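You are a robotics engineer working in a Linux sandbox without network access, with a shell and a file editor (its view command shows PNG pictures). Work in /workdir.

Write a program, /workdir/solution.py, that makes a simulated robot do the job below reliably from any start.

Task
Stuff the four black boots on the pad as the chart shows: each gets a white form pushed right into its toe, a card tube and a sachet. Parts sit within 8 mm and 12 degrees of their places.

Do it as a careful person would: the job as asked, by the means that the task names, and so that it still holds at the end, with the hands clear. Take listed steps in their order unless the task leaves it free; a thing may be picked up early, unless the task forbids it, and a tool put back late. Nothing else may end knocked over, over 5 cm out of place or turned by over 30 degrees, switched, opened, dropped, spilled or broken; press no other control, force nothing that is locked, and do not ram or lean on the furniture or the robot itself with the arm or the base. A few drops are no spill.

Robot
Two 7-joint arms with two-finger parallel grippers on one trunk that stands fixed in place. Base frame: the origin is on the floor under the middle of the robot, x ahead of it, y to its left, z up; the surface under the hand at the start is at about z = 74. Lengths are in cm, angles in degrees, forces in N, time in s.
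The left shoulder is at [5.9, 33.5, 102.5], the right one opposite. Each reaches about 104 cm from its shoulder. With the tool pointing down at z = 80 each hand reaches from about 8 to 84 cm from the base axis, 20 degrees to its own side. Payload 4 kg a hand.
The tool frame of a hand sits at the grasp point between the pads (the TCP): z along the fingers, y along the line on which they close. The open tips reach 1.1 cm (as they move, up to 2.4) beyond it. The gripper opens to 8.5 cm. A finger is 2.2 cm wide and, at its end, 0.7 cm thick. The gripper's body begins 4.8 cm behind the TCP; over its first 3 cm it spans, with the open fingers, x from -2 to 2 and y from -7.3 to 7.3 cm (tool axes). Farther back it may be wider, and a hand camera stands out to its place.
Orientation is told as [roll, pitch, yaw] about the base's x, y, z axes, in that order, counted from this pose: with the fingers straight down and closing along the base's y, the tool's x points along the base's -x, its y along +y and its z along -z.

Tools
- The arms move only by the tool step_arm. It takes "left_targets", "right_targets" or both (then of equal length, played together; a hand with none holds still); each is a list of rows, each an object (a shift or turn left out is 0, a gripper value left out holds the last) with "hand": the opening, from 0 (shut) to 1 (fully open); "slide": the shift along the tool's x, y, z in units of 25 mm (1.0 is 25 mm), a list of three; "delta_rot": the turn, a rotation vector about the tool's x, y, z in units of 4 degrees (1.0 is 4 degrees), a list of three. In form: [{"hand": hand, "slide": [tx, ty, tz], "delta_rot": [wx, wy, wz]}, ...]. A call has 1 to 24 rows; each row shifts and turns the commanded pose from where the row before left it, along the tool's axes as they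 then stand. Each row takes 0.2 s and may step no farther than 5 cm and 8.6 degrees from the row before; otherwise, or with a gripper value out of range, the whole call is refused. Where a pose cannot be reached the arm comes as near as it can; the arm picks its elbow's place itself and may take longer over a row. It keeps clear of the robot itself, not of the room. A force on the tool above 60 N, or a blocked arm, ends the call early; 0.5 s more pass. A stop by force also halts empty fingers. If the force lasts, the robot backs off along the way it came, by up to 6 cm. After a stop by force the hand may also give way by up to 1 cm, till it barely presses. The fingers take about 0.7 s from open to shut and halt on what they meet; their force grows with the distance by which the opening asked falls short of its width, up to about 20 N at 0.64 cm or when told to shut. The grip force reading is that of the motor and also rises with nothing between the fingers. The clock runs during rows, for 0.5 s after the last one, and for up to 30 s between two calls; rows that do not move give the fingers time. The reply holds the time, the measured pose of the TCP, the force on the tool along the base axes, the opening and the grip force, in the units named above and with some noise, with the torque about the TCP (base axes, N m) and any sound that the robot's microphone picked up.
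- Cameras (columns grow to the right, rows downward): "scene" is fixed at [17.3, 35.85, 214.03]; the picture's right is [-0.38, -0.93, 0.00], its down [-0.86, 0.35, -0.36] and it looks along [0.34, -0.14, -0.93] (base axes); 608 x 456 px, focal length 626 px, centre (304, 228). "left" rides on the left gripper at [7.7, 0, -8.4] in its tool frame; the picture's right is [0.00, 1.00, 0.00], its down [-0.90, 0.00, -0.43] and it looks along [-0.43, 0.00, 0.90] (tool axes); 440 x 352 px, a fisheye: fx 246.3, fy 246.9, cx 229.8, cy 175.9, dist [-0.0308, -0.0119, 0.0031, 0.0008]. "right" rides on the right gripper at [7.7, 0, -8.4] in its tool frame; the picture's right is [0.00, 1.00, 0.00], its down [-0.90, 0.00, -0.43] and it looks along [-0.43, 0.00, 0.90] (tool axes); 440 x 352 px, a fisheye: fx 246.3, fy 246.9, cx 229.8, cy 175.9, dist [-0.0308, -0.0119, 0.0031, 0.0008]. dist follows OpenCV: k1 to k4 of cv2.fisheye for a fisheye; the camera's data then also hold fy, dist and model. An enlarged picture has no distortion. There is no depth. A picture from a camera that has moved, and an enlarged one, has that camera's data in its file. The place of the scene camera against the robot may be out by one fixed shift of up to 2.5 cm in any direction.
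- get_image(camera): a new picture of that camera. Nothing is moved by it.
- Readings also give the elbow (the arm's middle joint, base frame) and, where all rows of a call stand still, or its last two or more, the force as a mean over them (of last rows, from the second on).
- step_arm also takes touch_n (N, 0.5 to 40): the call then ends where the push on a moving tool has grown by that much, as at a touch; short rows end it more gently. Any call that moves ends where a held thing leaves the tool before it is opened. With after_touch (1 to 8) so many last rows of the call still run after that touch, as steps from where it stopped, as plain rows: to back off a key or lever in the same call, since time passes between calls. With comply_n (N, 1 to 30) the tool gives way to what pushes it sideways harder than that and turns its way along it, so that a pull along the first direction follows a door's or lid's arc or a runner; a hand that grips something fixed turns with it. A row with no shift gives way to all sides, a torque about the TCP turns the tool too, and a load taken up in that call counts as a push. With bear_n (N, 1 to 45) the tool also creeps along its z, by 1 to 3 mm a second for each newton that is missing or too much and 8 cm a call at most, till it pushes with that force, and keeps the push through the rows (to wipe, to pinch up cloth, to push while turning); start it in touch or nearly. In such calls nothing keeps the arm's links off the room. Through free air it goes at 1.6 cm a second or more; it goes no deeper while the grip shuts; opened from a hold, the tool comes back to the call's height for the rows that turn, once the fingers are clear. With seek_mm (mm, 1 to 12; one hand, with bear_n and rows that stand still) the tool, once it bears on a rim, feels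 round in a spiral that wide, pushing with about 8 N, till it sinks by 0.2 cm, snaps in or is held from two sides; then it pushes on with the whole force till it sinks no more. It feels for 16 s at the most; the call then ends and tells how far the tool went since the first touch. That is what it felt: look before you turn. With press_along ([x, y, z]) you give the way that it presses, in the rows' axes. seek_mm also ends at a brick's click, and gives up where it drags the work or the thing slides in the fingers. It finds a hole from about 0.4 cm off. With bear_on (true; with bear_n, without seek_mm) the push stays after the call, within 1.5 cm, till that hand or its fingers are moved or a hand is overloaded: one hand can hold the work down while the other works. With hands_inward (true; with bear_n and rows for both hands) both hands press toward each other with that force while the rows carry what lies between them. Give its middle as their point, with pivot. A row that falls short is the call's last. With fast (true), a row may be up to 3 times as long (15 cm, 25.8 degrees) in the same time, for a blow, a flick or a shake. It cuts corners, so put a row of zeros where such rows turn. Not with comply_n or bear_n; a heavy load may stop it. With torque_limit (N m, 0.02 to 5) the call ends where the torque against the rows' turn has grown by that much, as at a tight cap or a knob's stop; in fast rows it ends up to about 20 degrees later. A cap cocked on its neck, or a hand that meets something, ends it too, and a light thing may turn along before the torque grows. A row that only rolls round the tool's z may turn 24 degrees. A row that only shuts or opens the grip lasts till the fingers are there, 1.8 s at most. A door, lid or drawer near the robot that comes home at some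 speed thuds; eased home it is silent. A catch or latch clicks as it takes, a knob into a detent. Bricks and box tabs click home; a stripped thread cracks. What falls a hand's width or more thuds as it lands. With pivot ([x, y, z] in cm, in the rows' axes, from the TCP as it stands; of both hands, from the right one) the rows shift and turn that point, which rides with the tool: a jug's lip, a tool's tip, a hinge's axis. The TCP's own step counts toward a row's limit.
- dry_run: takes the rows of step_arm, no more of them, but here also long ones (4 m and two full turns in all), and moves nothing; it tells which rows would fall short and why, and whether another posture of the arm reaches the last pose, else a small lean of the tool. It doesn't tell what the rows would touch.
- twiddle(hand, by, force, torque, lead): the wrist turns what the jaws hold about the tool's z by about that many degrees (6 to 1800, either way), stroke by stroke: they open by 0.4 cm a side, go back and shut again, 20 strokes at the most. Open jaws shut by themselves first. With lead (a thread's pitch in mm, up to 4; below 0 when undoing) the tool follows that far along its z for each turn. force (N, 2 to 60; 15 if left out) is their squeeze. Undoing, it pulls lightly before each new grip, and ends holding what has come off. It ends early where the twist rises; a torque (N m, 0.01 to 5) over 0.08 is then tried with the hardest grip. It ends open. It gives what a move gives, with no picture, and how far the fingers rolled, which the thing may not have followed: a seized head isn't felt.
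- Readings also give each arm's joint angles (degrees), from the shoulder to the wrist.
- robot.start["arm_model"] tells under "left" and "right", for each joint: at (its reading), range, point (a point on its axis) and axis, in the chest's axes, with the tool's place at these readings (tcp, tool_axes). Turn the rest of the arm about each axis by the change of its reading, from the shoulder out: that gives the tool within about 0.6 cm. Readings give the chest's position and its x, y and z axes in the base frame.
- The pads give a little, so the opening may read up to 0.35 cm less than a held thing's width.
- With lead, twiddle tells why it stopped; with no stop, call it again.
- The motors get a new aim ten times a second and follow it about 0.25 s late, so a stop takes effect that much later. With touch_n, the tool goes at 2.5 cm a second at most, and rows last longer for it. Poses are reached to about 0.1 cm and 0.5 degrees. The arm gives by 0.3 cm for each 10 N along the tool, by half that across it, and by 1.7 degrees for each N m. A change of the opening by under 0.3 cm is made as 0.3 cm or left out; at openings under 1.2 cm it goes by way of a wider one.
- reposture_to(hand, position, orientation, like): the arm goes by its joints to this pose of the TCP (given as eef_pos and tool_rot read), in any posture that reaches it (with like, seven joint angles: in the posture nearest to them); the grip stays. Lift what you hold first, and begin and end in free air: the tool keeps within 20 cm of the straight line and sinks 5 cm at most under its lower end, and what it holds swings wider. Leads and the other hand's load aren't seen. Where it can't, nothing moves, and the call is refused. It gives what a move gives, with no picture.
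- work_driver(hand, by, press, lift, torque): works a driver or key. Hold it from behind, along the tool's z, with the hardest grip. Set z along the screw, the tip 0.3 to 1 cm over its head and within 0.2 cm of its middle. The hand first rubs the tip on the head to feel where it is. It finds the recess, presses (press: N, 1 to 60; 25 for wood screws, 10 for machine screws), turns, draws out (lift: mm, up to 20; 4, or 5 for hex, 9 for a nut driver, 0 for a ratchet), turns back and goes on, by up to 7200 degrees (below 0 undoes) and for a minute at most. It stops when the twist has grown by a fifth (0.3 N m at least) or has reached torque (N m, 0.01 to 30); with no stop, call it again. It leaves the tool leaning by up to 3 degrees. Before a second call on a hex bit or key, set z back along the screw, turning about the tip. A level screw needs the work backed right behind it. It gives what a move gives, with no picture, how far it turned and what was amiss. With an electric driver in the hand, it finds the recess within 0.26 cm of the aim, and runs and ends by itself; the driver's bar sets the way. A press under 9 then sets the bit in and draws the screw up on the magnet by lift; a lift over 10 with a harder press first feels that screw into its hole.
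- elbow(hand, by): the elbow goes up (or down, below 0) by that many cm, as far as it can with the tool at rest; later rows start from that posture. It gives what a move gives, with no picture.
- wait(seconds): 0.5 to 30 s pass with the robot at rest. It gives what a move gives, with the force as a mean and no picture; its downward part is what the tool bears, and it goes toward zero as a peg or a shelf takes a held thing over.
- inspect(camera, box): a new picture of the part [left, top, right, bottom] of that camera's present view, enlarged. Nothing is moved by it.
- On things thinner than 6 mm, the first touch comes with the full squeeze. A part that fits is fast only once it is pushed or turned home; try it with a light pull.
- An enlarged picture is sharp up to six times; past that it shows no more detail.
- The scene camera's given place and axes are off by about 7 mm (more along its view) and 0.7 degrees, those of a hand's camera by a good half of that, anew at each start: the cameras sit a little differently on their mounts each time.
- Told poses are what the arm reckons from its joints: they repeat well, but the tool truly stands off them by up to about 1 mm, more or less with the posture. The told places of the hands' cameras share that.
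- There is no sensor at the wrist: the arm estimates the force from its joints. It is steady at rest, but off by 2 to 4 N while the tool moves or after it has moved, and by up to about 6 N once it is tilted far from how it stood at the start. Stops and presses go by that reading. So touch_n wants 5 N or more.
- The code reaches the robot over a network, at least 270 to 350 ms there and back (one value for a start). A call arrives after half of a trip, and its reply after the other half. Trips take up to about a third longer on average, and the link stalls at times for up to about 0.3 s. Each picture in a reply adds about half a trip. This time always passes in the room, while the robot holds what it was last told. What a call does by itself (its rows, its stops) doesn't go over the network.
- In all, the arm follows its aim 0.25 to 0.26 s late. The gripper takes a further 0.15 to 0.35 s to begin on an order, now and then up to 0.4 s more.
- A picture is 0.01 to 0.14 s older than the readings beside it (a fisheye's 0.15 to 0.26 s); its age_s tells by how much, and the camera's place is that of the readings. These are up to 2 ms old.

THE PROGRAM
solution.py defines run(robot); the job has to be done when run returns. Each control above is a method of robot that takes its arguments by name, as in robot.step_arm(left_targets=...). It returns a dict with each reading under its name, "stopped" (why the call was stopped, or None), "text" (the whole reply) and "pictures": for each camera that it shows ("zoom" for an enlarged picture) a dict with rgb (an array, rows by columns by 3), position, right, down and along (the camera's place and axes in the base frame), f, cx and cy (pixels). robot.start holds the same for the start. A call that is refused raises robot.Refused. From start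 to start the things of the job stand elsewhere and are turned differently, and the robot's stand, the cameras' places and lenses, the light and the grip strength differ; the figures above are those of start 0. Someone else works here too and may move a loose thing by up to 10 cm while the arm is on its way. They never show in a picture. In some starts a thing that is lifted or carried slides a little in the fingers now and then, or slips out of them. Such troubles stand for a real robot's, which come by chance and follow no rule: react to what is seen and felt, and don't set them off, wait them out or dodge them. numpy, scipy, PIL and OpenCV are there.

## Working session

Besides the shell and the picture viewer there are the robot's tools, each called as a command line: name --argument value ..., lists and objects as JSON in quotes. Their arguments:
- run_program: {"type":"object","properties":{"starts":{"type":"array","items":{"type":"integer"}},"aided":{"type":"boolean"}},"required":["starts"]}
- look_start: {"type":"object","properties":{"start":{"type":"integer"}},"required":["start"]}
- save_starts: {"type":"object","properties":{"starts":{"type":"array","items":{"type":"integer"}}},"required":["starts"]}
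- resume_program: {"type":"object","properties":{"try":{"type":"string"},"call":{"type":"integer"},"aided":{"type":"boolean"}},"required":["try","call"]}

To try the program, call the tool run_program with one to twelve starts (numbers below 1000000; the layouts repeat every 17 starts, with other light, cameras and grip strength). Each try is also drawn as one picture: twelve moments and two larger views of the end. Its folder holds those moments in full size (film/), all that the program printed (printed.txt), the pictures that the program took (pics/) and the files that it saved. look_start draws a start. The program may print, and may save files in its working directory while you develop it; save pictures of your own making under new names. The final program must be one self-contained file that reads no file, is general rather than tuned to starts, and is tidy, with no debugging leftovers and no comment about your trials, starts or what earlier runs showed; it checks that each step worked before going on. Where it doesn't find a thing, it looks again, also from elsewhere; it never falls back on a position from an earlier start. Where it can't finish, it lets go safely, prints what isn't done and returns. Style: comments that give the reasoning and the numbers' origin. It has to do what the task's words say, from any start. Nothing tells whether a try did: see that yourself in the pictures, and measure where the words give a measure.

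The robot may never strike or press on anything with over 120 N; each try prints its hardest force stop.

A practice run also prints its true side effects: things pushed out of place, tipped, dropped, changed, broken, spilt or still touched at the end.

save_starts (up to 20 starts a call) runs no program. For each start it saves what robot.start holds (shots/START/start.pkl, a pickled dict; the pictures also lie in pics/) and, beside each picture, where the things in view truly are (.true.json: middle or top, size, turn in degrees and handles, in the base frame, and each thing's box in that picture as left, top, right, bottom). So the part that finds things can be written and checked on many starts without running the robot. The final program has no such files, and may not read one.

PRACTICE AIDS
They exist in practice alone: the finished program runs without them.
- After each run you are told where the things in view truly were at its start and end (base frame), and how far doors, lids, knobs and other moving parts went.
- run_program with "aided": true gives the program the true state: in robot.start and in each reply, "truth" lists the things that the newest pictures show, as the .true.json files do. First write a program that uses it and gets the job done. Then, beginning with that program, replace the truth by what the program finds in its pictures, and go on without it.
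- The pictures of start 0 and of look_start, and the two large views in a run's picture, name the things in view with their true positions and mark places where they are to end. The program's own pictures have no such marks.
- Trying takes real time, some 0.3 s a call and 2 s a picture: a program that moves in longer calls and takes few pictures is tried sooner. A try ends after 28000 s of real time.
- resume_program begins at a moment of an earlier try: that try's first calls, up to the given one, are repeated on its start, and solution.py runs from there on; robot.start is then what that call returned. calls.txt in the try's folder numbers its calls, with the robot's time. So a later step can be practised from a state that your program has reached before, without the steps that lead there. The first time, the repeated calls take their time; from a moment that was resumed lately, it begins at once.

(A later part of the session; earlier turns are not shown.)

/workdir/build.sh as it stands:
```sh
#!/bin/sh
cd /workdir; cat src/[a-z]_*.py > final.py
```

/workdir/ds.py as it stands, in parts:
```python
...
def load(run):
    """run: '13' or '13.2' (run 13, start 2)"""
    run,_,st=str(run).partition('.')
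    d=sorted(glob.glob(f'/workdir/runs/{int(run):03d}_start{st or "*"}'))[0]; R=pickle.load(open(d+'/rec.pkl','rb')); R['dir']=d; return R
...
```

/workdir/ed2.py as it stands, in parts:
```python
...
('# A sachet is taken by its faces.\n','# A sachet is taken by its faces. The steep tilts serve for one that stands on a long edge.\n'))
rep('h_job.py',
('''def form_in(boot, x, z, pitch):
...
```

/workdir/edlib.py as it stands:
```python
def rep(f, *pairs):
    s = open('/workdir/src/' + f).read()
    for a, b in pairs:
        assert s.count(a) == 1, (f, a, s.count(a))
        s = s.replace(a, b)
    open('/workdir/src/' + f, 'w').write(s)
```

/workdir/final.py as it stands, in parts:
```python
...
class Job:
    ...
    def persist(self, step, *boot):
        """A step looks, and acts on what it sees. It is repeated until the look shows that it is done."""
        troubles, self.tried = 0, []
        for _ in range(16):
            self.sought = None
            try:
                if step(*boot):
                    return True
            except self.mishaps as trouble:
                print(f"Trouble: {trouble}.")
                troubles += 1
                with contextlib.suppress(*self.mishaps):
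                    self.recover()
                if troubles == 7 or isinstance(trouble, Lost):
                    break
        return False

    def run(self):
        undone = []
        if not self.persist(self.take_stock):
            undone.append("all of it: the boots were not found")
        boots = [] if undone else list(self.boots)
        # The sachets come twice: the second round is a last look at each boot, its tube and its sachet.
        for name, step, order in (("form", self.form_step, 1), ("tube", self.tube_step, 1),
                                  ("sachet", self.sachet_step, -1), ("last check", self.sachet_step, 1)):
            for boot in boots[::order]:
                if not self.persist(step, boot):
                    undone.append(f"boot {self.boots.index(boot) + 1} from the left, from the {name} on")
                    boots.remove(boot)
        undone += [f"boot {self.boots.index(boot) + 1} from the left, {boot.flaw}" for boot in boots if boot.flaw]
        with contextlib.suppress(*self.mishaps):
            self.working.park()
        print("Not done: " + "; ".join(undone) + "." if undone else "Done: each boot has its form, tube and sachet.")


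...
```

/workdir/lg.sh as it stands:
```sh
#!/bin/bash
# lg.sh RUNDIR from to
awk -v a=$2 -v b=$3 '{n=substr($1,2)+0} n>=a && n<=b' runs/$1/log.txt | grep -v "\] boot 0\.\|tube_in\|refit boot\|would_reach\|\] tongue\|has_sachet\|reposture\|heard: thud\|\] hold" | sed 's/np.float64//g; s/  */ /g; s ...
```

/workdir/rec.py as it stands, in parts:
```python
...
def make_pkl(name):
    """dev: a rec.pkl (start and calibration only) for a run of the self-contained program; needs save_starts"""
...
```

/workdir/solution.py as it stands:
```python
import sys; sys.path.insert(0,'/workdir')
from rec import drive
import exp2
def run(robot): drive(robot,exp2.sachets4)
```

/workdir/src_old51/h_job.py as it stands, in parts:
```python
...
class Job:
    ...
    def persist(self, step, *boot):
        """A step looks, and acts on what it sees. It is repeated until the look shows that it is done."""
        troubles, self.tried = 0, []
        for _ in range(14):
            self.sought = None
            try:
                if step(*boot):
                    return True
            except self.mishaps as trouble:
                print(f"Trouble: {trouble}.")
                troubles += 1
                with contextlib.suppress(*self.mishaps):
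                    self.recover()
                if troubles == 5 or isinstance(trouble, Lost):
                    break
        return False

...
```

```bash
cd /workdir && ./lg.sh 054_start8 170 700 230 | grep -v "would_reach\|refit rack"; echo; ./lg.sh 054_start2 325 700 230 | grep -v "would_reach\|refit rack"
```

```text
[175] took sachet right gap 0.75 tilt 0
[178] DROPPED sachet 4 0 1
[178] PRINT Trouble: the sachet slipped out.
[197] rummage [42.25 -16.61 84.04] sachet[42. -15.1 77.7]0.68[-0.8 -0.02 0.59]
[215] took sachet left gap 0.75 tilt 0
[226] sachet_lean None
[226] RESULT sachet_step True t 469.7
[238] took sachet left gap 0.75 tilt 0
[241] DROPPED sachet 8 5 0.4
[241] PRINT Trouble: the sachet slipped out.
[243] recover said: ['left hand out of reach, approached as far as the arm can: row 3 (row 3: joint 4 at its end (1 is at the shoulder); short by 1.2 cm and 0.0 degrees)']
[266] rummage [43.07 -23.03 86.85] sachet[39.6 -23.3 75.8]0.76[0.01 0.8 0.6 ] sachet[41.9 -15.3 77.6]0.64[-0.8 -0.03 0.6 ]
[280] took sachet right gap 0.75 tilt 0
[291] sachet_lean None
[291] RESULT sachet_step True t 624.8
[304] refit sachet 0.49 [40.5 -23.34 75.81] -84.5 err [2.4 0.06] yaw -85.0 tilt 90
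[304] refit sachet 0.49 [40.5 -23.34 75.81] -84.4 err [2.4 0.06] yaw -85.0 tilt 90
[307] PRINT Trouble: the sachet is not between the fingers.
[332] rummage [40.5 -23.34 75.81] sachet[41.9 -15.3 77.5]0.68[-0.82 0.05 0.57] sachet[38.1 -23.4 74.4]0.65[0. 1. 0.04]
[346] bring_sachet.take stopped: stopped in row 2 (left hand): the force on the tool changed by as much as was asked; the c
[346] PRINT Trouble: the hand met something.
[369] recover.rummage said: ['right hand out of reach, approached as far as the arm can: row 1']
[370] rummage [41.93 -15.31 77.45] sachet[41.9 -15. 77.7]0.69[-0.8 -0.02 0.6 ] sachet[38. -23.1 74.6]0.62[0.07 0.99 0.07]
[390] PRINT Trouble: the left arm finds no way to [35. -24. 82.].
[412] rummage [38.03 -23.12 74.61] sachet[38.1 -23.3 74.4]0.69[0.08 1. 0.06] sachet[41.9 -15.3 77.6]0.68[-0.87 0.04 0.5 ]
[428] took sachet left gap 0.75 tilt 30
[431] DROPPED sachet 3 10 4
[431] PRINT Trouble: the sachet slipped out.
[453] rummage [42.7 -12.51 83.78] sachet[38. -23.1 74.7]0.60[0.1 0.99 0.1 ]
[471] refit sachet 0.56 [38.13 -23.54 74.69] -85.0 err [0.03 -0.14] yaw -85.0 tilt 90
[471] refit sachet 0.56 [38.13 -23.54 74.69] -85.0 err [0.03 -0.14] yaw -85.0 tilt 90
[474] PRINT Trouble: the sachet is not between the fingers.
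[495] rummage [38.13 -23.54 74.69] sachet[38.1 -23.3 74.4]0.57[0.01 1. 0.04] sachet[42.5 -7.5 76.2]0.56[-1. 0.01 0.02]
[513] refit sachet 0.51 [38.08 -23.4 74.44] -83.1 err [0.08 -0.1 ] yaw -83.0 tilt 90
[513] refit sachet 0.51 [38.08 -23.4 74.44] -83.1 err [0.08 -0.1 ] yaw -83.0 tilt 90
[515] bring_sachet.take stopped: stopped in row 11 (right hand): the force on the tool changed by as much as was asked; the
[515] PRINT Trouble: the hand met something.
[536] rummage [38.08 -23.4 74.44] sachet[38.1 -23.3 74.5]0.58[-0.04 1. 0.05] sachet[42.5 -7.5 76.2]0.58[-1. -0.01 0.05]
[556] took sachet right gap 0.75 tilt 33
[562] sachet_step.bring_sachet stopped: stopped in row 11 (right hand): the force on the tool changed by as much as was asked; the
[562] PRINT Trouble: the arm was stopped.
[566] recover stopped: stopped in row 13 (right hand): the force on the tool changed by as much as was asked; the
[584] rummage [42.51 -7.47 76.16] sachet[38. -23.3 74.2]0.62[0.05 1. -0.05]
[584] RESULT sachet_step False t 1352.6
[598] refit sachet 0.61 [39.39 -23.24 74.23] 98.4 err [1.39 0.06] yaw -83.0 tilt 90
[598] refit sachet 0.61 [39.39 -23.24 74.23] 98.3 err [1.39 0.06] yaw -83.0 tilt 90
[602] took sachet left gap 3.89 tilt 37
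[614] sachet_lean None
[614] RESULT sachet_step True t 1440.3
[615] JUDGE boot 0.0 0 | form - | tube [0.1 0. -0.1] t2 | sachet [0.4 0.3 -0.1] t2
[615] JUDGE boot 0.0 0 | form - | tube [0. 0.1 -0.1] t1 | sachet -
[615] JUDGE boot 0.0 0 | form - | tube [0. -0.1 -0.1] t2 | sachet -
[615] JUDGE boot 0.6 -6 | form - | tube [-0.1 -0.2 -0.1] t1 | sachet -

[325] took sachet left gap 0.77 tilt 32
[328] DROPPED sachet 3 10 4
[328] PRINT Trouble: the sachet slipped out.
[351] recover.rummage said: ['right hand out of reach, approached as far as the arm can: row 1']
[352] rummage [42.06 -19.6 84.04] sachet[42.8 -17. 77.6]0.69[0.1 0.97 0.22]
[362] refit sachet 0.50 [42.95 -17.04 77.65] -86.7 err [0.75 -0.64] yaw 4.0 tilt 91
[362] refit sachet 0.50 [42.95 -17.04 77.65] -86.6 err [0.75 -0.64] yaw 4.0 tilt 91
[365] PRINT Trouble: the sachet is not between the fingers.
[384] recover.rummage said: ['right hand out of reach, approached as far as the arm can: row 1']
[385] rummage [42.95 -17.04 77.65] sachet[42.8 -15.7 77. ]0.60[0.07 1. 0.05]
[395] bring_sachet.approach said: ['right hand out of reach, approached as far as the arm can: row 1']
[396] refit sachet 0.62 [42.81 -17.05 77.01] -86.0 err [0.61 -0.65] yaw 4.0 tilt 91
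[396] refit sachet 0.63 [42.79 -17.05 77.01] -86.2 err [0.59 -0.65] yaw 4.0 tilt 91
[399] PRINT Trouble: the sachet is not between the fingers.
[419] rummage [42.79 -17.05 77.01] sachet[44. -16.3 76.6]0.85[0.01 1. 0.03] sachet[39.2 -16.9 75.6]0.81[0.72 0.7 0. ]
[434] refit sachet 0.77 [39.26 -16.83 75.64] 0.1 err [0.06 -0.03] yaw 1.0 tilt 90
[434] refit sachet 0.77 [39.26 -16.82 75.64] 0.1 err [0.06 -0.02] yaw 1.0 tilt 90
[436] bring_sachet.take stopped: stopped in row 11 (left hand): the force on the tool changed by as much as was asked; the 
[436] PRINT Trouble: the hand met something.
[459] rummage [39.26 -16.82 75.64] sachet[44.1 -16.4 76.4]0.78[-0.02 1. 0.04] sachet[39.6 -16.9 75.5]0.61[0.49 0.87 -0.02]
[469] bring_sachet.approach said: ['right hand out of reach, approached as far as the arm can: row 1']
[470] refit sachet 0.63 [44.06 -16.35 76.39] -90.3 err [0.06 -0.05] yaw -90.0 tilt 90
[470] refit sachet 0.63 [44.06 -16.35 76.39] -90.3 err [0.06 -0.05] yaw -90.0 tilt 90
[474] took sachet right gap 3.79 tilt 38
[487] sachet_lean [0.16 1.04 -0. ]
[492] took tube right gap 5.45 tilt 9
[498] SHIFTED 1
[502] sachet_lean [0.01 1.35 0. ]
[507] took tube right gap 5.45 tilt 8
[513] SHIFTED 1
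[517] sachet_lean None
[517] RESULT sachet_step True t 1184.9
[530] refit sachet 0.69 [39.18 -16.77 75.47] 0.7 err [0.08 0.03] yaw 1.0 tilt 90
[530] refit sachet 0.69 [39.17 -16.77 75.47] 0.9 err [0.07 0.03] yaw 1.0 tilt 90
[534] took sachet left gap 3.84 tilt 47
[537] sachet_step.bring_sachet said: ['left hand out of reach, approached as far as the arm can: row 3 (row 3: joint 6, 7 at its end (1 is at the shoulder); short by 0.8 cm and 2.0 degrees)']
[537] PRINT Trouble: the arm was stopped.
[539] recover stopped: stopped in row 17 (left hand): the held thing left the tool; the commanded pose is now the
[562] rummage [39.17 -16.77 75.47] sachet[32.3 -12.3 74.4]0.73[-0.04 1. -0.01]
[582] PRINT Trouble: the left arm finds no way to [30. -14. 82.].
[613] rummage [32.32 -12.3 74.38] sachet[32.4 -12.4 74.3]0.82[0.09 1. 0.02]
[626] refit sachet 0.60 [32.39 -12.12 74.27] 120.1 err [-0.01 0.18] yaw 120.0 tilt 90
[626] refit sachet 0.60 [32.39 -12.12 74.27] 120.2 err [-0.01 0.18] yaw 120.0 tilt 90
[630] took sachet left gap 3.84 tilt 32
[641] sachet_lean None
[641] RESULT sachet_step True t 1460.8
[642] JUDGE boot 0.0 -1 | form - | tube [-0. 0. -0.2] t2 | sachet [0.3 0. -0.1] t2
[642] JUDGE boot 0.0 -1 | form - | tube [0.1 -0.3 -0.2] t1 | sachet -
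[642] JUDGE boot 0.0 -1 | form - | tube [0.1 0.1 -0.2] t2 | sachet -
[642] JUDGE boot 0.1 -1 | form - | tube [0.5 -0.7 -0.2] t2 | sachet -
```

```bash
cd /workdir && grep -h "bring_sachet.* stopped\|bring_sachet said" runs/05[234]*/log.txt runs/04[0-9]*/log.txt | cut -c1-170; python - <<'E'
import pickle
for d,a,b,s in (('054_start8',556,563,'right'),('052_start10',465,471,'left'),('053_start13',374,382,'left')):
  R=pickle.load(open(f'runs/{d}/rec.pkl','rb')); print(d)
  for e in R['log']:
    if a<=e['n']<=b and e['name']=='step_arm': print(e['n'],e['tag'],e['kw'],[(e['read'][s+'_eef_pos'],e['read'][s+'_tool_rot'],e['read'][s+'_ft_force']) for s in ('left','right') if abs(e['read'][s+'_eef_pos'][1])<55])
E
```

```text
[470] sachet_step.bring_sachet stopped: stopped in row 7 (left hand): the force on the tool changed by as much as was asked; the c
[381] sachet_step.bring_sachet stopped: stopped in row 9 (left hand): the force on the tool changed by as much as was asked; the c
[398] bring_sachet.take stopped: stopped in row 8 (right hand): the force on the tool changed by as much as was asked; the 
[427] bring_sachet.take stopped: stopped in row 10 (right hand): the force on the tool changed by as much as was asked; the
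[456] bring_sachet.take stopped: stopped in row 11 (right hand): the force on the tool changed by as much as was asked; the
[485] bring_sachet.take stopped: stopped in row 11 (right hand): the force on the tool changed by as much as was asked; the
[436] bring_sachet.take stopped: stopped in row 11 (left hand): the force on the tool changed by as much as was asked; the 
[537] sachet_step.bring_sachet said: ['left hand out of reach, approached as far as the arm can: row 3 (row 3: joint 6, 7 at its end (1 is at the shoulder); short by 0.8 
[346] bring_sachet.take stopped: stopped in row 2 (left hand): the force on the tool changed by as much as was asked; the c
[515] bring_sachet.take stopped: stopped in row 11 (right hand): the force on the tool changed by as much as was asked; the
[562] sachet_step.bring_sachet stopped: stopped in row 11 (right hand): the force on the tool changed by as much as was asked; the
[385] sachet_step.bring_sachet said: ['stops so far: 1, the hardest at 60 N']
[386] sachet_step.bring_sachet said: ['stops so far: 1, the hardest at 60 N']
[397] sachet_step.bring_sachet said: ['stops so far: 1, the hardest at 60 N']
[399] sachet_step.bring_sachet said: ['stops so far: 1, the hardest at 60 N']
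[400] sachet_step.bring_sachet said: ['stops so far: 1, the hardest at 60 N']
[402] sachet_step.bring_sachet said: ['stops so far: 1, the hardest at 60 N']
[425] sachet_step.bring_sachet said: ['stops so far: 1, the hardest at 60 N']
[427] sachet_step.bring_sachet said: ['stops so far: 1, the hardest at 60 N']
[428] sachet_step.bring_sachet said: ['stops so far: 1, the hardest at 60 N']
[430] sachet_step.bring_sachet said: ['stops so far: 1, the hardest at 60 N']
[448] sachet_step.bring_sachet said: ['stops so far: 1, the hardest at 60 N']
[450] sachet_step.bring_sachet said: ['stops so far: 1, the hardest at 60 N']
[451] sachet_step.bring_sachet said: ['stops so far: 1, the hardest at 60 N']
[453] sachet_step.bring_sachet said: ['stops so far: 1, the hardest at 60 N']
[471] sachet_step.bring_sachet said: ['stops so far: 1, the hardest at 60 N']
[473] sachet_step.bring_sachet said: ['stops so far: 1, the hardest at 60 N']
[474] sachet_step.bring_sachet said: ['stops so far: 1, the hardest at 60 N']
[476] sachet_step.bring_sachet said: ['stops so far: 1, the hardest at 60 N']
054_start8
556 bring_sachet.take {} [([42.34, -9.79, 83.49], [-1.0, -33.1, 84.1], [-1.0, 0.9, 1.0])]
558 sachet_step.bring_sachet {} [([47.9, 26.42, 101.66], [-12.0, 56.6, 168.2], [-0.6, 0.4, 0.9])]
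559 sachet_step.bring_sachet {} [([48.18, 28.59, 101.56], [-0.6, 59.8, 179.5], [0.0, 0.3, 1.3])]
561 sachet_step.bring_sachet {} [([48.15, 28.69, 101.08], [-0.6, 59.8, 179.4], [-0.2, 0.1, 0.8])]
562 sachet_step.bring_sachet {'touch_n': 6} [([48.21, 28.58, 98.18], [-0.5, 60.5, 179.8], [-1.0, -0.4, 2.4])]
052_start10
465 bring_sachet.take {} [([33.24, -18.76, 87.16], [1.7, -1.5, -105.9], [0.0, -0.3, -1.5])]
467 sachet_step.bring_sachet {} [([39.02, 44.88, 101.77], [0.3, 0.1, 179.8], [0.5, 1.4, -0.7])]
469 sachet_step.bring_sachet {} [([39.08, 44.8, 101.42], [-0.1, -0.2, 179.8], [0.3, 2.1, -0.2])]
470 sachet_step.bring_sachet {'touch_n': 6} [([39.13, 44.83, 99.5], [-0.1, -0.2, 179.8], [0.4, 0.4, 0.8])]
053_start13
374 bring_sachet.take {'touch_n': 8} [([48.84, -20.34, 81.09], [2.4, 3.4, 88.1], [-0.1, 1.6, 1.7])]
375 take.grip {} [([48.83, -20.35, 81.09], [2.4, 3.4, 87.6], [0.3, 1.6, 1.0])]
376 bring_sachet.take {} [([48.81, -20.3, 87.11], [2.4, 3.4, 87.6], [1.0, 1.0, -0.5])]
378 sachet_step.bring_sachet {} [([55.61, 39.59, 101.62], [0.1, 45.1, 174.2], [-0.8, 0.0, -1.1])]
380 sachet_step.bring_sachet {} [([55.61, 39.61, 101.2], [0.1, 45.1, 174.2], [-0.9, 1.0, 0.2])]
381 sachet_step.bring_sachet {'touch_n': 6} [([55.65, 39.56, 98.64], [0.0, 45.3, 174.0], [-1.0, 1.6, 1.9])]
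```

```bash
cd /workdir && python - <<'E'
from edlib import rep
rep('h_job.py',
("if troubles == 7 or","if troubles == 5 or"),
('''            for boot in boots[::order]:
                if not self.persist(step, boot):
''','''            # A boot that fails gets another go after the others: what was in the way may be gone by then.
            for boot in [boot for boot in boots[::order] if not self.persist(step, boot)]:
                if not self.persist(step, boot):
'''))
E
./build.sh; awk 'length>120' final.py; python -c "import final"; cp final.py solution.py; tail -45 solution.py
```

```text
        self.carry(arm, arm.move(drop, shift(*0.14 * boot.pose[:3, 0]) @ drop, step=0.4, touch_n=6))
        arm.let_go()
        boot.served = True
        arm.move(up(5, arm.aim), step=1.5)

    # ------------------------------------------------------------ the whole

    def persist(self, step, *boot):
        """A step looks, and acts on what it sees. It is repeated until the look shows that it is done."""
        troubles, self.tried = 0, []
        for _ in range(16):
            self.sought = None
            try:
                if step(*boot):
                    return True
            except self.mishaps as trouble:
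                print(f"Trouble: {trouble}.")
                troubles += 1
                with contextlib.suppress(*self.mishaps):
                    self.recover()
                if troubles == 5 or isinstance(trouble, Lost):
                    break
        return False

    def run(self):
        undone = []
        if not self.persist(self.take_stock):
            undone.append("all of it: the boots were not found")
        boots = [] if undone else list(self.boots)
        # The sachets come twice: the second round is a last look at each boot, its tube and its sachet.
        for name, step, order in (("form", self.form_step, 1), ("tube", self.tube_step, 1),
                                  ("sachet", self.sachet_step, -1), ("last check", self.sachet_step, 1)):
            # A boot that fails gets another go after the others: what was in the way may be gone by then.
            for boot in [boot for boot in boots[::order] if not self.persist(step, boot)]:
                if not self.persist(step, boot):
                    undone.append(f"boot {self.boots.index(boot) + 1} from the left, from the {name} on")
                    boots.remove(boot)
        undone += [f"boot {self.boots.index(boot) + 1} from the left, {boot.flaw}" for boot in boots if boot.flaw]
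        with contextlib.suppress(*self.mishaps):
            self.working.park()
        print("Not done: " + "; ".join(undone) + "." if undone else "Done: each boot has its form, tube and sachet.")


def run(robot):
    Job(robot).run()
```

run_program --starts '[113,114,115,116,117,118,119,120,121,122]'

```text
start 113: the program ran to its end; ended at 823 s after 420 calls; force stops 0; side effects: none; picture: runs/055_start113/film.png
truly, at the start (base frame, cm): marked boot pad middle [55.0, 16.5, 74.2], turned -90.0 degrees; left black boot middle [54.9, 34.7, 84.2], turned 0.0 degrees; right black boot middle [54.9, 23.6, 84.2], turned 0.0 degrees; left black boot middle [54.9, 9.5, 84.2], turned 0.0 degrees; right black boot middle [54.9, -1.6, 84.2], turned 0.0 degrees; white shoe form middle [42.1, 48.4, 78.9], turned -3.0 degrees; card tube middle [54.2, -19.6, 82.0], turned -83.0 degrees; silica gel sachet middle [40.5, -16.7, 77.1], turned -101.0 degrees; white shoe form middle [41.5, 59.6, 78.9], turned -7.0 degrees; card tube middle [63.0, -21.1, 82.0], turned -173.0 degrees; silica gel sachet middle [39.1, -23.8, 77.1], turned -101.0 degrees; white shoe form middle [62.5, 47.0, 78.9], turned -4.0 degrees; card tube middle [62.8, -12.4, 82.0], turned -137.0 degrees; silica gel sachet middle [45.4, -17.7, 77.1], turned -101.0 degrees; white shoe form middle [62.7, 58.4, 78.9], turned -5.0 degrees; card tube middle [62.2, -36.2, 82.0], turned -24.0 degrees
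truly, at the end (base frame, cm): marked boot pad middle [55.0, 16.6, 74.2], turned -90.0 degrees; left black boot middle [55.0, 34.7, 84.2], turned 0.0 degrees; right black boot middle [55.0, 23.6, 84.2], turned 0.0 degrees; left black boot middle [55.1, 9.6, 84.2], turned 0.0 degrees; right black boot middle [54.9, -1.6, 84.2], turned 0.0 degrees; white shoe form middle [58.9, 23.6, 81.4], turned 1.0 degrees; card tube middle [46.9, 23.7, 85.7], turned -113.0 degrees; silica gel sachet middle [47.0, -1.6, 80.3], turned -178.0 degrees; white shoe form middle [59.0, 34.6, 81.4], turned 0.0 degrees; card tube middle [47.0, 9.8, 85.7], turned -173.0 degrees; white shoe form middle [58.8, 9.7, 81.4], turned -1.0 degrees; card tube middle [46.8, 34.9, 85.7], turned -137.0 degrees; white shoe form middle [58.8, -1.7, 81.4], turned 1.0 degrees; card tube middle [46.7, -1.6, 85.7], turned -23.0 degrees; left sole middle [52.4, -60.9, 76.7], turned 0.0 degrees; thumb screw middle [47.7, 86.0, 77.4], turned -90.0 degrees
Done: each boot has its form, tube and sachet.

start 114: the program ran to its end; ended at 792 s after 408 calls; force stops 0; side effects: none; picture: runs/055_start114/film.png
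truly, at the start (base frame, cm): marked boot pad middle [46.1, 12.3, 74.2], turned -90.0 degrees; left black boot middle [46.0, 30.5, 84.2], turned 0.0 degrees; right black boot middle [46.0, 19.3, 84.2], turned 0.0 degrees; left black boot middle [46.0, 5.3, 84.2], turned 0.0 degrees; right black boot middle [46.1, -5.9, 84.2], turned 0.0 degrees; white shoe form middle [37.4, 42.6, 78.9], turned 1.0 degrees; card tube middle [58.8, -21.4, 82.0], turned -115.0 degrees; silica gel sachet middle [35.0, -19.7, 77.1], turned -99.0 degrees; white shoe form middle [35.8, 54.9, 78.9], turned -16.0 degrees; card tube middle [48.9, -27.8, 82.0], turned -29.0 degrees; silica gel sachet middle [33.8, -26.8, 77.1], turned -99.0 degrees; white shoe form middle [55.4, 43.0, 78.9], turned 3.0 degrees; card tube middle [74.2, -15.1, 82.0], turned 80.0 degrees; silica gel sachet middle [39.9, -20.5, 77.1], turned -99.0 degrees; white shoe form middle [60.0, 55.6, 78.9], turned -8.0 degrees; card tube middle [55.2, -37.5, 82.0], turned -30.0 degrees
truly, at the end (base frame, cm): marked boot pad middle [46.1, 12.3, 74.2], turned -90.0 degrees; left black boot middle [46.0, 30.5, 84.2], turned 0.0 degrees; right black boot middle [46.0, 19.3, 84.2], turned 0.0 degrees; left black boot middle [46.1, 5.3, 84.2], turned 0.0 degrees; right black boot middle [46.0, -5.6, 84.2], turned -2.0 degrees; white shoe form middle [50.0, -5.7, 81.4], turned -1.0 degrees; card tube middle [37.8, 30.8, 85.7], turned -115.0 degrees; silica gel sachet middle [38.5, -5.5, 80.3], turned 175.0 degrees; white shoe form middle [50.0, 30.4, 81.4], turned -1.0 degrees; card tube middle [38.0, 19.4, 85.7], turned -29.0 degrees; silica gel sachet middle [38.4, 19.4, 80.3], turned 180.0 degrees; white shoe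 form middle [50.1, 19.3, 81.4], turned 3.0 degrees; card tube middle [37.9, 5.4, 85.7], turned 39.0 degrees; silica gel sachet middle [38.3, 5.3, 80.3], turned -180.0 degrees; white shoe form middle [49.9, 5.4, 81.4], turned -1.0 degrees; card tube middle [38.1, -5.4, 85.7], turned -27.0 degrees
Done: each boot has its form, tube and sachet.

start 115: the program ran to its end; ended at 805 s after 406 calls; force stops 0; side effects: none; picture: runs/055_start115/film.png
truly, at the start (base frame, cm): marked boot pad middle [62.7, 20.4, 74.2], turned -96.0 degrees; left black boot middle [64.4, 38.5, 84.2], turned -6.0 degrees; right black boot middle [63.3, 27.4, 84.2], turned -6.0 degrees; left black boot middle [61.9, 13.4, 84.2], turned -6.0 degrees; right black boot middle [60.9, 2.3, 84.2], turned -6.0 degrees; white shoe form middle [51.0, 52.6, 78.9], turned 2.0 degrees; card tube middle [64.7, -13.0, 82.0], turned 173.0 degrees; silica gel sachet middle [48.4, -13.1, 77.1], turned -85.0 degrees; white shoe form middle [50.4, 61.8, 78.9], turned -2.0 degrees; card tube middle [61.6, -32.4, 82.0], turned -7.0 degrees; silica gel sachet middle [49.0, -20.3, 77.1], turned -85.0 degrees; white shoe form middle [71.7, 53.3, 78.9], turned -8.0 degrees; card tube middle [83.6, -12.8, 82.0], turned -150.0 degrees; silica gel sachet middle [53.4, -12.7, 77.1], turned -85.0 degrees; white shoe form middle [68.9, 68.4, 78.9], turned 33.0 degrees; card tube middle [78.8, -26.8, 82.0], turned 1.0 degrees
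truly, at the end (base frame, cm): marked boot pad middle [62.7, 20.4, 74.2], turned -96.0 degrees; left black boot middle [64.4, 38.5, 84.2], turned -6.0 degrees; right black boot middle [63.3, 27.4, 84.2], turned -6.0 degrees; left black boot middle [62.0, 13.4, 84.2], turned -5.0 degrees; right black boot middle [60.9, 2.3, 84.2], turned -6.0 degrees; white shoe form middle [67.0, 27.0, 81.4], turned -5.0 degrees; card tube middle [56.4, 39.6, 85.7], turned 152.0 degrees; silica gel sachet middle [53.3, 3.0, 80.3], turned 174.0 degrees; white shoe form middle [68.1, 38.2, 81.4], turned -5.0 degrees; card tube middle [55.7, 28.2, 85.7], turned -13.0 degrees; silica gel sachet middle [56.0, 28.1, 80.3], turned 174.0 degrees; white shoe form middle [64.7, 2.0, 81.4], turned -4.0 degrees; card tube middle [52.9, 3.0, 85.7], turned 175.0 degrees; white shoe form middle [65.7, 13.2, 81.4], turned -6.0 degrees; card tube middle [54.0, 14.2, 85.7], turned 32.0 degrees; silica gel sachet middle [56.8, 39.6, 80.3], turned -6.0 degrees
Done: each boot has its form, tube and sachet.

start 116: the program ran to its end; ended at 788 s after 400 calls; force stops 0; side effects: none; picture: runs/055_start116/film.png
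truly, at the start (base frame, cm): marked boot pad middle [48.7, 27.0, 74.2], turned -90.0 degrees; left black boot middle [48.6, 45.2, 84.2], turned 0.0 degrees; right black boot middle [48.6, 34.0, 84.2], turned 0.0 degrees; left black boot middle [48.7, 20.0, 84.2], turned 0.0 degrees; right black boot middle [48.7, 8.8, 84.2], turned 0.0 degrees; white shoe form middle [35.7, 57.8, 78.9], turned 0.0 degrees; card tube middle [51.5, -6.6, 82.0], turned -69.0 degrees; silica gel sachet middle [34.6, -4.1, 77.1], turned -95.0 degrees; white shoe form middle [35.9, 72.5, 78.9], turned 1.0 degrees; card tube middle [48.0, -21.9, 82.0], turned -1.0 degrees; silica gel sachet middle [34.0, -11.3, 77.1], turned -95.0 degrees; white shoe form middle [56.3, 58.3, 78.9], turned -4.0 degrees; card tube middle [78.4, 1.9, 82.0], turned 159.0 degrees; silica gel sachet middle [39.6, -4.5, 77.1], turned -95.0 degrees; white shoe form middle [62.2, 70.6, 78.9], turned 9.0 degrees; card tube middle [65.3, -4.3, 82.0], turned -170.0 degrees
truly, at the end (base frame, cm): marked boot pad middle [48.8, 27.0, 74.2], turned -90.0 degrees; left black boot middle [48.6, 45.2, 84.2], turned 0.0 degrees; right black boot middle [48.6, 34.0, 84.2], turned 0.0 degrees; left black boot middle [48.7, 20.0, 84.2], turned 0.0 degrees; right black boot middle [48.7, 8.9, 84.2], turned 0.0 degrees; white shoe form middle [52.5, 45.4, 81.4], turned -1.0 degrees; card tube middle [40.8, 45.4, 85.7], turned -69.0 degrees; silica gel sachet middle [40.8, 8.6, 80.3], turned -179.0 degrees; white shoe form middle [52.6, 34.0, 81.4], turned 2.0 degrees; card tube middle [40.7, 20.1, 85.7], turned 14.0 degrees; silica gel sachet middle [41.0, 34.4, 80.3], turned 180.0 degrees; white shoe form middle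 [52.6, 20.2, 81.4], turned -1.0 degrees; card tube middle [40.5, 8.7, 85.7], turned 84.0 degrees; silica gel sachet middle [40.9, 20.2, 80.3], turned 0.0 degrees; white shoe form middle [52.7, 8.9, 81.4], turned 1.0 degrees; card tube middle [40.7, 34.1, 85.7], turned -155.0 degrees
Done: each boot has its form, tube and sachet.

start 117: the program ran to its end; ended at 866 s after 433 calls; force stops 0; side effects: none; picture: runs/055_start117/film.png
truly, at the start (base frame, cm): marked boot pad middle [51.0, 22.4, 74.2], turned -89.0 degrees; left black boot middle [50.7, 40.5, 84.2], turned 1.0 degrees; right black boot middle [50.9, 29.4, 84.2], turned 1.0 degrees; left black boot middle [51.0, 15.4, 84.2], turned 1.0 degrees; right black boot middle [51.2, 4.2, 84.2], turned 1.0 degrees; white shoe form middle [43.1, 52.9, 78.9], turned 1.0 degrees; card tube middle [58.7, -12.0, 82.0], turned -122.0 degrees; silica gel sachet middle [34.2, -7.9, 77.1], turned -92.0 degrees; white shoe form middle [40.4, 62.9, 78.9], turned 1.0 degrees; card tube middle [47.8, -24.2, 82.0], turned 28.0 degrees; silica gel sachet middle [34.0, -15.1, 77.1], turned -92.0 degrees; white shoe form middle [68.0, 53.3, 78.9], turned 2.0 degrees; card tube middle [71.8, -4.6, 82.0], turned -73.0 degrees; silica gel sachet middle [39.2, -8.0, 77.1], turned -92.0 degrees; white shoe form middle [61.2, 65.5, 78.9], turned -26.0 degrees; card tube middle [65.9, -28.6, 82.0], turned 87.0 degrees
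truly, at the end (base frame, cm): marked boot pad middle [51.1, 22.4, 74.2], turned -89.0 degrees; left black boot middle [50.7, 40.5, 84.2], turned 1.0 degrees; right black boot middle [50.9, 29.4, 84.2], turned 1.0 degrees; left black boot middle [51.1, 15.3, 84.2], turned 1.0 degrees; right black boot middle [51.2, 4.2, 84.2], turned 1.0 degrees; white shoe form middle [54.8, 29.5, 81.4], turned 1.0 degrees; card tube middle [42.8, 40.5, 85.7], turned -106.0 degrees; silica gel sachet middle [43.6, 4.0, 80.3], turned -178.0 degrees; white shoe form middle [54.7, 40.6, 81.4], turned 0.0 degrees; card tube middle [43.4, 15.4, 85.7], turned 88.0 degrees; white shoe form middle [55.0, 15.3, 81.4], turned 1.0 degrees; card tube middle [42.8, 29.3, 85.7], turned -87.0 degrees; white shoe form middle [55.1, 4.2, 81.4], turned 1.0 degrees; card tube middle [43.2, 4.0, 85.7], turned 88.0 degrees; left sole middle [52.5, -55.9, 76.7], turned 0.0 degrees; size plug middle [47.7, 81.8, 76.3], turned -90.0 degrees
Done: each boot has its form, tube and sachet.

start 118: the program ran to its end; ended at 792 s after 403 calls; force stops 0; side effects: none; picture: runs/055_start118/film.png
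truly, at the start (base frame, cm): marked boot pad middle [64.7, 21.0, 74.2], turned -90.0 degrees; left black boot middle [64.6, 39.2, 84.2], turned 0.0 degrees; right black boot middle [64.6, 28.0, 84.2], turned 0.0 degrees; left black boot middle [64.6, 14.0, 84.2], turned 0.0 degrees; right black boot middle [64.6, 2.8, 84.2], turned 0.0 degrees; white shoe form middle [51.0, 51.2, 78.9], turned 1.0 degrees; card tube middle [65.9, -13.8, 82.0], turned -68.0 degrees; silica gel sachet middle [49.3, -11.7, 77.1], turned -85.0 degrees; white shoe form middle [50.9, 65.6, 78.9], turned -4.0 degrees; card tube middle [60.5, -30.2, 82.0], turned 170.0 degrees; silica gel sachet middle [49.9, -18.8, 77.1], turned -85.0 degrees; white shoe form middle [74.1, 52.2, 78.9], turned -7.0 degrees; card tube middle [78.8, -11.1, 82.0], turned 14.0 degrees; silica gel sachet middle [54.2, -11.2, 77.1], turned -85.0 degrees; white shoe form middle [68.8, 63.2, 78.9], turned 1.0 degrees; card tube middle [87.8, -24.0, 82.0], turned 34.0 degrees
truly, at the end (base frame, cm): marked boot pad middle [64.7, 21.0, 74.2], turned -90.0 degrees; left black boot middle [64.7, 39.4, 84.2], turned -1.0 degrees; right black boot middle [64.6, 28.1, 84.2], turned 0.0 degrees; left black boot middle [64.7, 14.1, 84.2], turned 0.0 degrees; right black boot middle [64.6, 2.9, 84.2], turned 0.0 degrees; white shoe form middle [68.5, 39.4, 81.4], turned -2.0 degrees; card tube middle [56.8, 39.7, 85.7], turned -71.0 degrees; silica gel sachet middle [56.9, 2.9, 80.3], turned -179.0 degrees; white shoe form middle [68.6, 28.1, 81.4], turned 0.0 degrees; card tube middle [56.6, 14.3, 85.7], turned -161.0 degrees; white shoe form middle [68.5, 2.9, 81.4], turned 0.0 degrees; card tube middle [56.9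, 27.9, 85.7], turned 58.0 degrees; white shoe form middle [68.6, 14.1, 81.4], turned -1.0 degrees; card tube middle [56.6, 2.9, 85.7], turned 5.0 degrees; link plate middle [50.2, 81.6, 77.2], turned 0.0 degrees
Done: each boot has its form, tube and sachet.

start 119: the program ran to its end; ended at 812 s after 418 calls; force stops 0; side effects: none; picture: runs/055_start119/film.png
truly, at the start (base frame, cm): marked boot pad middle [62.2, 16.5, 74.2], turned -90.0 degrees; left black boot middle [62.1, 34.7, 84.2], turned 0.0 degrees; right black boot middle [62.1, 23.5, 84.2], turned 0.0 degrees; left black boot middle [62.1, 9.5, 84.2], turned 0.0 degrees; right black boot middle [62.1, -1.7, 84.2], turned 0.0 degrees; white shoe form middle [50.1, 48.1, 78.9], turned 3.0 degrees; card tube middle [60.7, -14.5, 82.0], turned 77.0 degrees; silica gel sachet middle [44.3, -16.7, 77.1], turned -89.0 degrees; white shoe form middle [50.6, 61.2, 78.9], turned -5.0 degrees; card tube middle [70.3, -31.4, 82.0], turned -39.0 degrees; silica gel sachet middle [44.4, -23.9, 77.1], turned -89.0 degrees; white shoe form middle [69.2, 47.6, 78.9], turned -1.0 degrees; card tube middle [71.9, -14.5, 82.0], turned 111.0 degrees; silica gel sachet middle [49.3, -16.6, 77.1], turned -89.0 degrees; white shoe form middle [79.7, 59.1, 78.9], turned 7.0 degrees; card tube middle [94.4, -15.7, 82.0], turned 95.0 degrees
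truly, at the end (base frame, cm): marked boot pad middle [62.2, 16.5, 74.2], turned -90.0 degrees; left black boot middle [62.1, 34.7, 84.2], turned 0.0 degrees; right black boot middle [62.1, 23.5, 84.2], turned 0.0 degrees; left black boot middle [62.1, 9.5, 84.2], turned 0.0 degrees; right black boot middle [62.1, -1.7, 84.2], turned 0.0 degrees; card tube middle [54.1, 34.9, 85.7], turned 46.0 degrees; silica gel sachet middle [54.5, -1.8, 80.3], turned -177.0 degrees; card tube middle [54.2, 9.4, 85.7], turned -10.0 degrees; white shoe form middle [66.0, 9.6, 81.4], turned -1.0 degrees; card tube middle [54.2, 23.4, 85.7], turned 96.0 degrees; white shoe form middle [66.0, -1.6, 81.4], turned 1.0 degrees; card tube middle [54.2, -1.8, 85.7], turned 86.0 degrees; link plate middle [50.2, 76.6, 77.2], turned 0.0 degrees; link pin middle [49.5, 81.6, 77.4], turned -90.0 degrees; size plug middle [57.7, 76.8, 76.3], turned -90.0 degrees; link pin middle [49.5, 86.2, 77.4], turned -90.0 degrees
Done: each boot has its form, tube and sachet.

start 120: the program ran to its end; ended at 859 s after 432 calls; force stops 0; side effects: none; picture: runs/055_start120/film.png
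truly, at the start (base frame, cm): marked boot pad middle [53.9, 26.7, 74.2], turned -91.0 degrees; left black boot middle [54.0, 44.9, 84.2], turned -1.0 degrees; right black boot middle [53.9, 33.7, 84.2], turned -1.0 degrees; left black boot middle [53.7, 19.7, 84.2], turned -1.0 degrees; right black boot middle [53.6, 8.5, 84.2], turned -1.0 degrees; white shoe form middle [41.8, 58.9, 78.9], turned -2.0 degrees; card tube middle [49.7, -7.9, 82.0], turned -117.0 degrees; silica gel sachet middle [35.8, -7.7, 77.1], turned -92.0 degrees; white shoe form middle [41.2, 73.1, 78.9], turned -20.0 degrees; card tube middle [70.1, -25.4, 82.0], turned -46.0 degrees; silica gel sachet middle [35.5, -14.9, 77.1], turned -92.0 degrees; white shoe form middle [62.5, 58.8, 78.9], turned 1.0 degrees; card tube middle [72.5, -12.2, 82.0], turned 126.0 degrees; silica gel sachet middle [40.7, -7.9, 77.1], turned -92.0 degrees; white shoe form middle [64.9, 69.7, 78.9], turned 19.0 degrees; card tube middle [61.4, -8.0, 82.0], turned -68.0 degrees
truly, at the end (base frame, cm): marked boot pad middle [53.9, 26.7, 74.2], turned -91.0 degrees; left black boot middle [54.0, 44.9, 84.2], turned 0.0 degrees; right black boot middle [53.9, 33.7, 84.2], turned -1.0 degrees; left black boot middle [53.8, 19.7, 84.2], turned -1.0 degrees; right black boot middle [53.9, 8.3, 84.2], turned 0.0 degrees; white shoe form middle [57.8, 45.0, 81.4], turned -1.0 degrees; card tube middle [46.1, 44.9, 85.7], turned -118.0 degrees; silica gel sachet middle [46.3, 8.1, 80.3], turned -179.0 degrees; white shoe form middle [57.6, 8.0, 81.4], turned 2.0 degrees; card tube middle [45.9, 8.0, 85.7], turned -45.0 degrees; white shoe form middle [58.1, 33.7, 81.4], turned 2.0 degrees; card tube middle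 [45.6, 20.1, 85.7], turned 106.0 degrees; white shoe form middle [57.6, 19.8, 81.4], turned -1.0 degrees; card tube middle [45.9, 33.7, 85.7], turned -69.0 degrees; left sole middle [52.4, -50.9, 76.7], turned 0.0 degrees
Done: each boot has its form, tube and sachet.

start 121: the program ran to its end; ended at 809 s after 403 calls; force stops 0; side effects: none; picture: runs/055_start121/film.png
truly, at the start (base frame, cm): marked boot pad middle [52.2, 16.2, 74.2], turned -94.0 degrees; left black boot middle [53.5, 34.3, 84.2], turned -4.0 degrees; right black boot middle [52.6, 23.2, 84.2], turned -4.0 degrees; left black boot middle [51.5, 9.2, 84.2], turned -4.0 degrees; right black boot middle [50.7, -2.0, 84.2], turned -4.0 degrees; white shoe form middle [40.5, 48.5, 78.9], turned -7.0 degrees; card tube middle [56.0, -20.3, 82.0], turned -129.0 degrees; silica gel sachet middle [42.3, -16.2, 77.1], turned -89.0 degrees; white shoe form middle [42.0, 58.7, 78.9], turned -5.0 degrees; card tube middle [53.7, -36.7, 82.0], turned -65.0 degrees; silica gel sachet middle [42.4, -23.3, 77.1], turned -89.0 degrees; white shoe form middle [62.5, 48.4, 78.9], turned -6.0 degrees; card tube middle [66.3, -17.5, 82.0], turned -128.0 degrees; silica gel sachet middle [47.3, -16.1, 77.1], turned -89.0 degrees; white shoe form middle [65.4, 62.1, 78.9], turned 16.0 degrees; card tube middle [62.8, -29.7, 82.0], turned 161.0 degrees
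truly, at the end (base frame, cm): marked boot pad middle [52.2, 16.1, 74.2], turned -94.0 degrees; left black boot middle [53.5, 34.3, 84.2], turned -4.0 degrees; right black boot middle [52.7, 23.1, 84.2], turned -4.0 degrees; left black boot middle [51.6, 9.2, 84.2], turned -4.0 degrees; right black boot middle [50.7, -2.0, 84.2], turned -4.0 degrees; white shoe form middle [57.3, 34.2, 81.4], turned -5.0 degrees; card tube middle [45.7, 35.0, 85.7], turned -148.0 degrees; silica gel sachet middle [43.2, -1.6, 80.3], turned 177.0 degrees; white shoe form middle [56.5, 22.8, 81.4], turned -4.0 degrees; card tube middle [42.8, -1.4, 85.7], turned -69.0 degrees; white shoe form middle [54.7, -2.2, 81.4], turned -3.0 degrees; card tube middle [44.6, 23.6, 85.7], turned -147.0 degrees; white shoe form middle [55.4, 9.0, 81.4], turned -5.0 degrees; card tube middle [43.6, 9.9, 85.7], turned 157.0 degrees; link plate middle [40.2, 76.6, 77.2], turned 0.0 degrees; left sole middle [52.5, -60.9, 76.7], turned 0.0 degrees
Done: each boot has its form, tube and sachet.

start 122: the program ran to its end; ended at 2116 s after 924 calls; force stops 0; side effects: none; picture: runs/055_start122/film.png
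truly, at the start (base frame, cm): marked boot pad middle [49.9, 15.7, 74.2], turned -88.0 degrees; left black boot middle [49.3, 33.8, 84.2], turned 2.0 degrees; right black boot middle [49.6, 22.7, 84.2], turned 2.0 degrees; left black boot middle [50.0, 8.6, 84.2], turned 2.0 degrees; right black boot middle [50.3, -2.5, 84.2], turned 2.0 degrees; white shoe form middle [42.0, 47.6, 78.9], turned 7.0 degrees; card tube middle [54.2, -16.6, 82.0], turned -111.0 degrees; silica gel sachet middle [39.4, -17.9, 77.1], turned -102.0 degrees; white shoe form middle [42.4, 62.3, 78.9], turned -1.0 degrees; card tube middle [63.4, -31.1, 82.0], turned -89.0 degrees; silica gel sachet middle [38.0, -25.0, 77.1], turned -102.0 degrees; white shoe form middle [65.0, 47.4, 78.9], turned -2.0 degrees; card tube middle [71.7, -10.7, 82.0], turned 166.0 degrees; silica gel sachet middle [44.3, -18.9, 77.1], turned -102.0 degrees; white shoe form middle [68.8, 60.9, 78.9], turned 4.0 degrees; card tube middle [73.7, -20.0, 82.0], turned 107.0 degrees
truly, at the end (base frame, cm): marked boot pad middle [50.0, 15.6, 74.2], turned -88.0 degrees; left black boot middle [49.3, 33.8, 84.2], turned 2.0 degrees; right black boot middle [49.7, 22.6, 84.2], turned 2.0 degrees; left black boot middle [50.1, 8.6, 84.2], turned 2.0 degrees; right black boot middle [50.4, -2.6, 84.2], turned 2.0 degrees; white shoe form middle [42.0, 47.6, 78.9], turned 7.0 degrees; card tube middle [41.4, 33.6, 85.7], turned -95.0 degrees; silica gel sachet middle [42.1, 22.5, 80.3], turned -178.0 degrees; white shoe form middle [42.4, 62.3, 78.9], turned -1.0 degrees; card tube middle [63.4, -31.1, 82.0], turned -89.0 degrees; silica gel sachet middle [38.0, -25.0, 77.1], turned -102.0 degrees; white shoe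 form middle [53.0, 33.9, 81.4], turned 3.0 degrees; card tube middle [41.7, 22.4, 85.7], turned -162.0 degrees; white shoe form middle [53.6, 22.7, 81.4], turned 3.0 degrees; card tube middle [73.7, -20.0, 82.0], turned 107.0 degrees; silica gel sachet middle [42.9, -26.0, 77.1], turned -102.0 degrees
Trouble: the form is not where it was.
Trouble: no form was found.
Trouble: no form was found.
Trouble: no form was found.
Trouble: no form was found.
Not done: boot 3 from the left, from the form on; boot 4 from the left, from the form on.
```

save_starts --starts '[122]'

```text
shots/122: start.pkl, pics/000_scene.true.json, pics/000_right.true.json, pics/000_left.true.json
```

```bash
cd /workdir && cp final.py fallback3.py; cp -r src src_old55; cat ps.py; ls runs/055_start122/pics/*.png | sed 's/.*\///' | tr '\n' ' ' | cut -c1-1500
```

```text
"""dev: contact sheet of an unaided run's pictures: ps.py 045_start109 138,147 cols scale gamma"""
import glob,sys,cv2,ds
ims=[];lab=[]
for n in sys.argv[2].split(','):
    for f in sorted(glob.glob(f'/workdir/runs/{sys.argv[1]}/pics/{int(n):03d}_*.png')):
        ims.append(cv2.imread(f)[...,::-1]); lab.append(f.split('/')[-1][:-4])
a=sys.argv[3:]+[None]*3
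ds.sheet(ims,lab,cols=int(a[0] or 3),sc=float(a[1] or 1),g=float(a[2] or 0.6))
000_left.png 000_right.png 000_scene.png 012_right.png 015_right.png 019_right.png 024_right.png 030_right.png 034_right.png 044_left.png 047_left.png 051_left.png 056_left.png 060_left.png 063_left.png 068_left.png 072_left.png 076_left.png 079_left.png 083_left.png 086_left.png 090_left.png 095_left.png 099_left.png 104_left.png 108_left.png 113_left.png 117_left.png 122_left.png 132_left.png 136_left.png 140_left.png 144_left.png 149_left.png 153_left.png 161_right.png 165_right.png 180_right.png 185_right.png 191_right.png 195_right.png 200_right.png 204_right.png 210_right.png 214_right.png 219_right.png 223_right.png 231_left.png 235_left.png 243_left.png 253_left.png 263_left.png 272_left.png 275_left.png 280_left.png 287_left.png 296_left.png 306_left.png 309_left.png 319_left.png 326_left.png 330_left.png 334_left.png 338_left.png 346_left.png 349_left.png 353_left.png 357_left.png 362_left.png 365_left.png 369_left.png 373_left.png 378_left.png 386_left.png 390_left.png 394_left.png 398_left.png 402_left.png 406_left.png 414_right.png 417_right.png 431_right.png 436_right.png 442_right.png 446_right.png 450_right.png 454_right.png 460_right.png 464_right.png 468_right.png 472_right.png 480_left.png 483_left.png 488_left.png 492_left.png 496_left.png 499_left.png 503_left.png 507_left.png 511_left.png 520_left.png 524_left.png 527_left.png 531_left.png 535_left.png 539_left.png 547_right.png 550_right.png 564_right.png 569_right.png 575_right.png 579_right.png 583_ri
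```

```bash
cd /workdir && python ps.py 055_start122 47,51,83,86,90,136,140,144,149 3 1 1.0 && python -c "
import rec; rec.make_pkl('055_start122')
import pickle; print(pickle.load(open('runs/055_start122/rec.pkl','rb'))['cal'])"
```

```text
{'left': (array([[ 0.99999226,  0.00128357,  0.0037182 , -0.28795305],
       [-0.00127278,  0.99999498, -0.00290171,  0.36071946],
       [-0.00372191,  0.00289696,  0.99998888,  0.13192483],
       [ 0.        ,  0.        ,  0.        ,  1.        ]]), array([203.65384584, 197.4150843 , 181.60666089])), 'right': (array([[ 0.99993564, -0.0083949 ,  0.00763156,  0.37901073],
       [ 0.00835852,  0.99995361,  0.00478691, -0.14879434],
       [-0.0076714 , -0.00472282,  0.99995942,  0.23661218],
       [ 0.        ,  0.        ,  0.        ,  1.        ]]), array([203.36054   , 199.44055514, 189.08345457]))}
```

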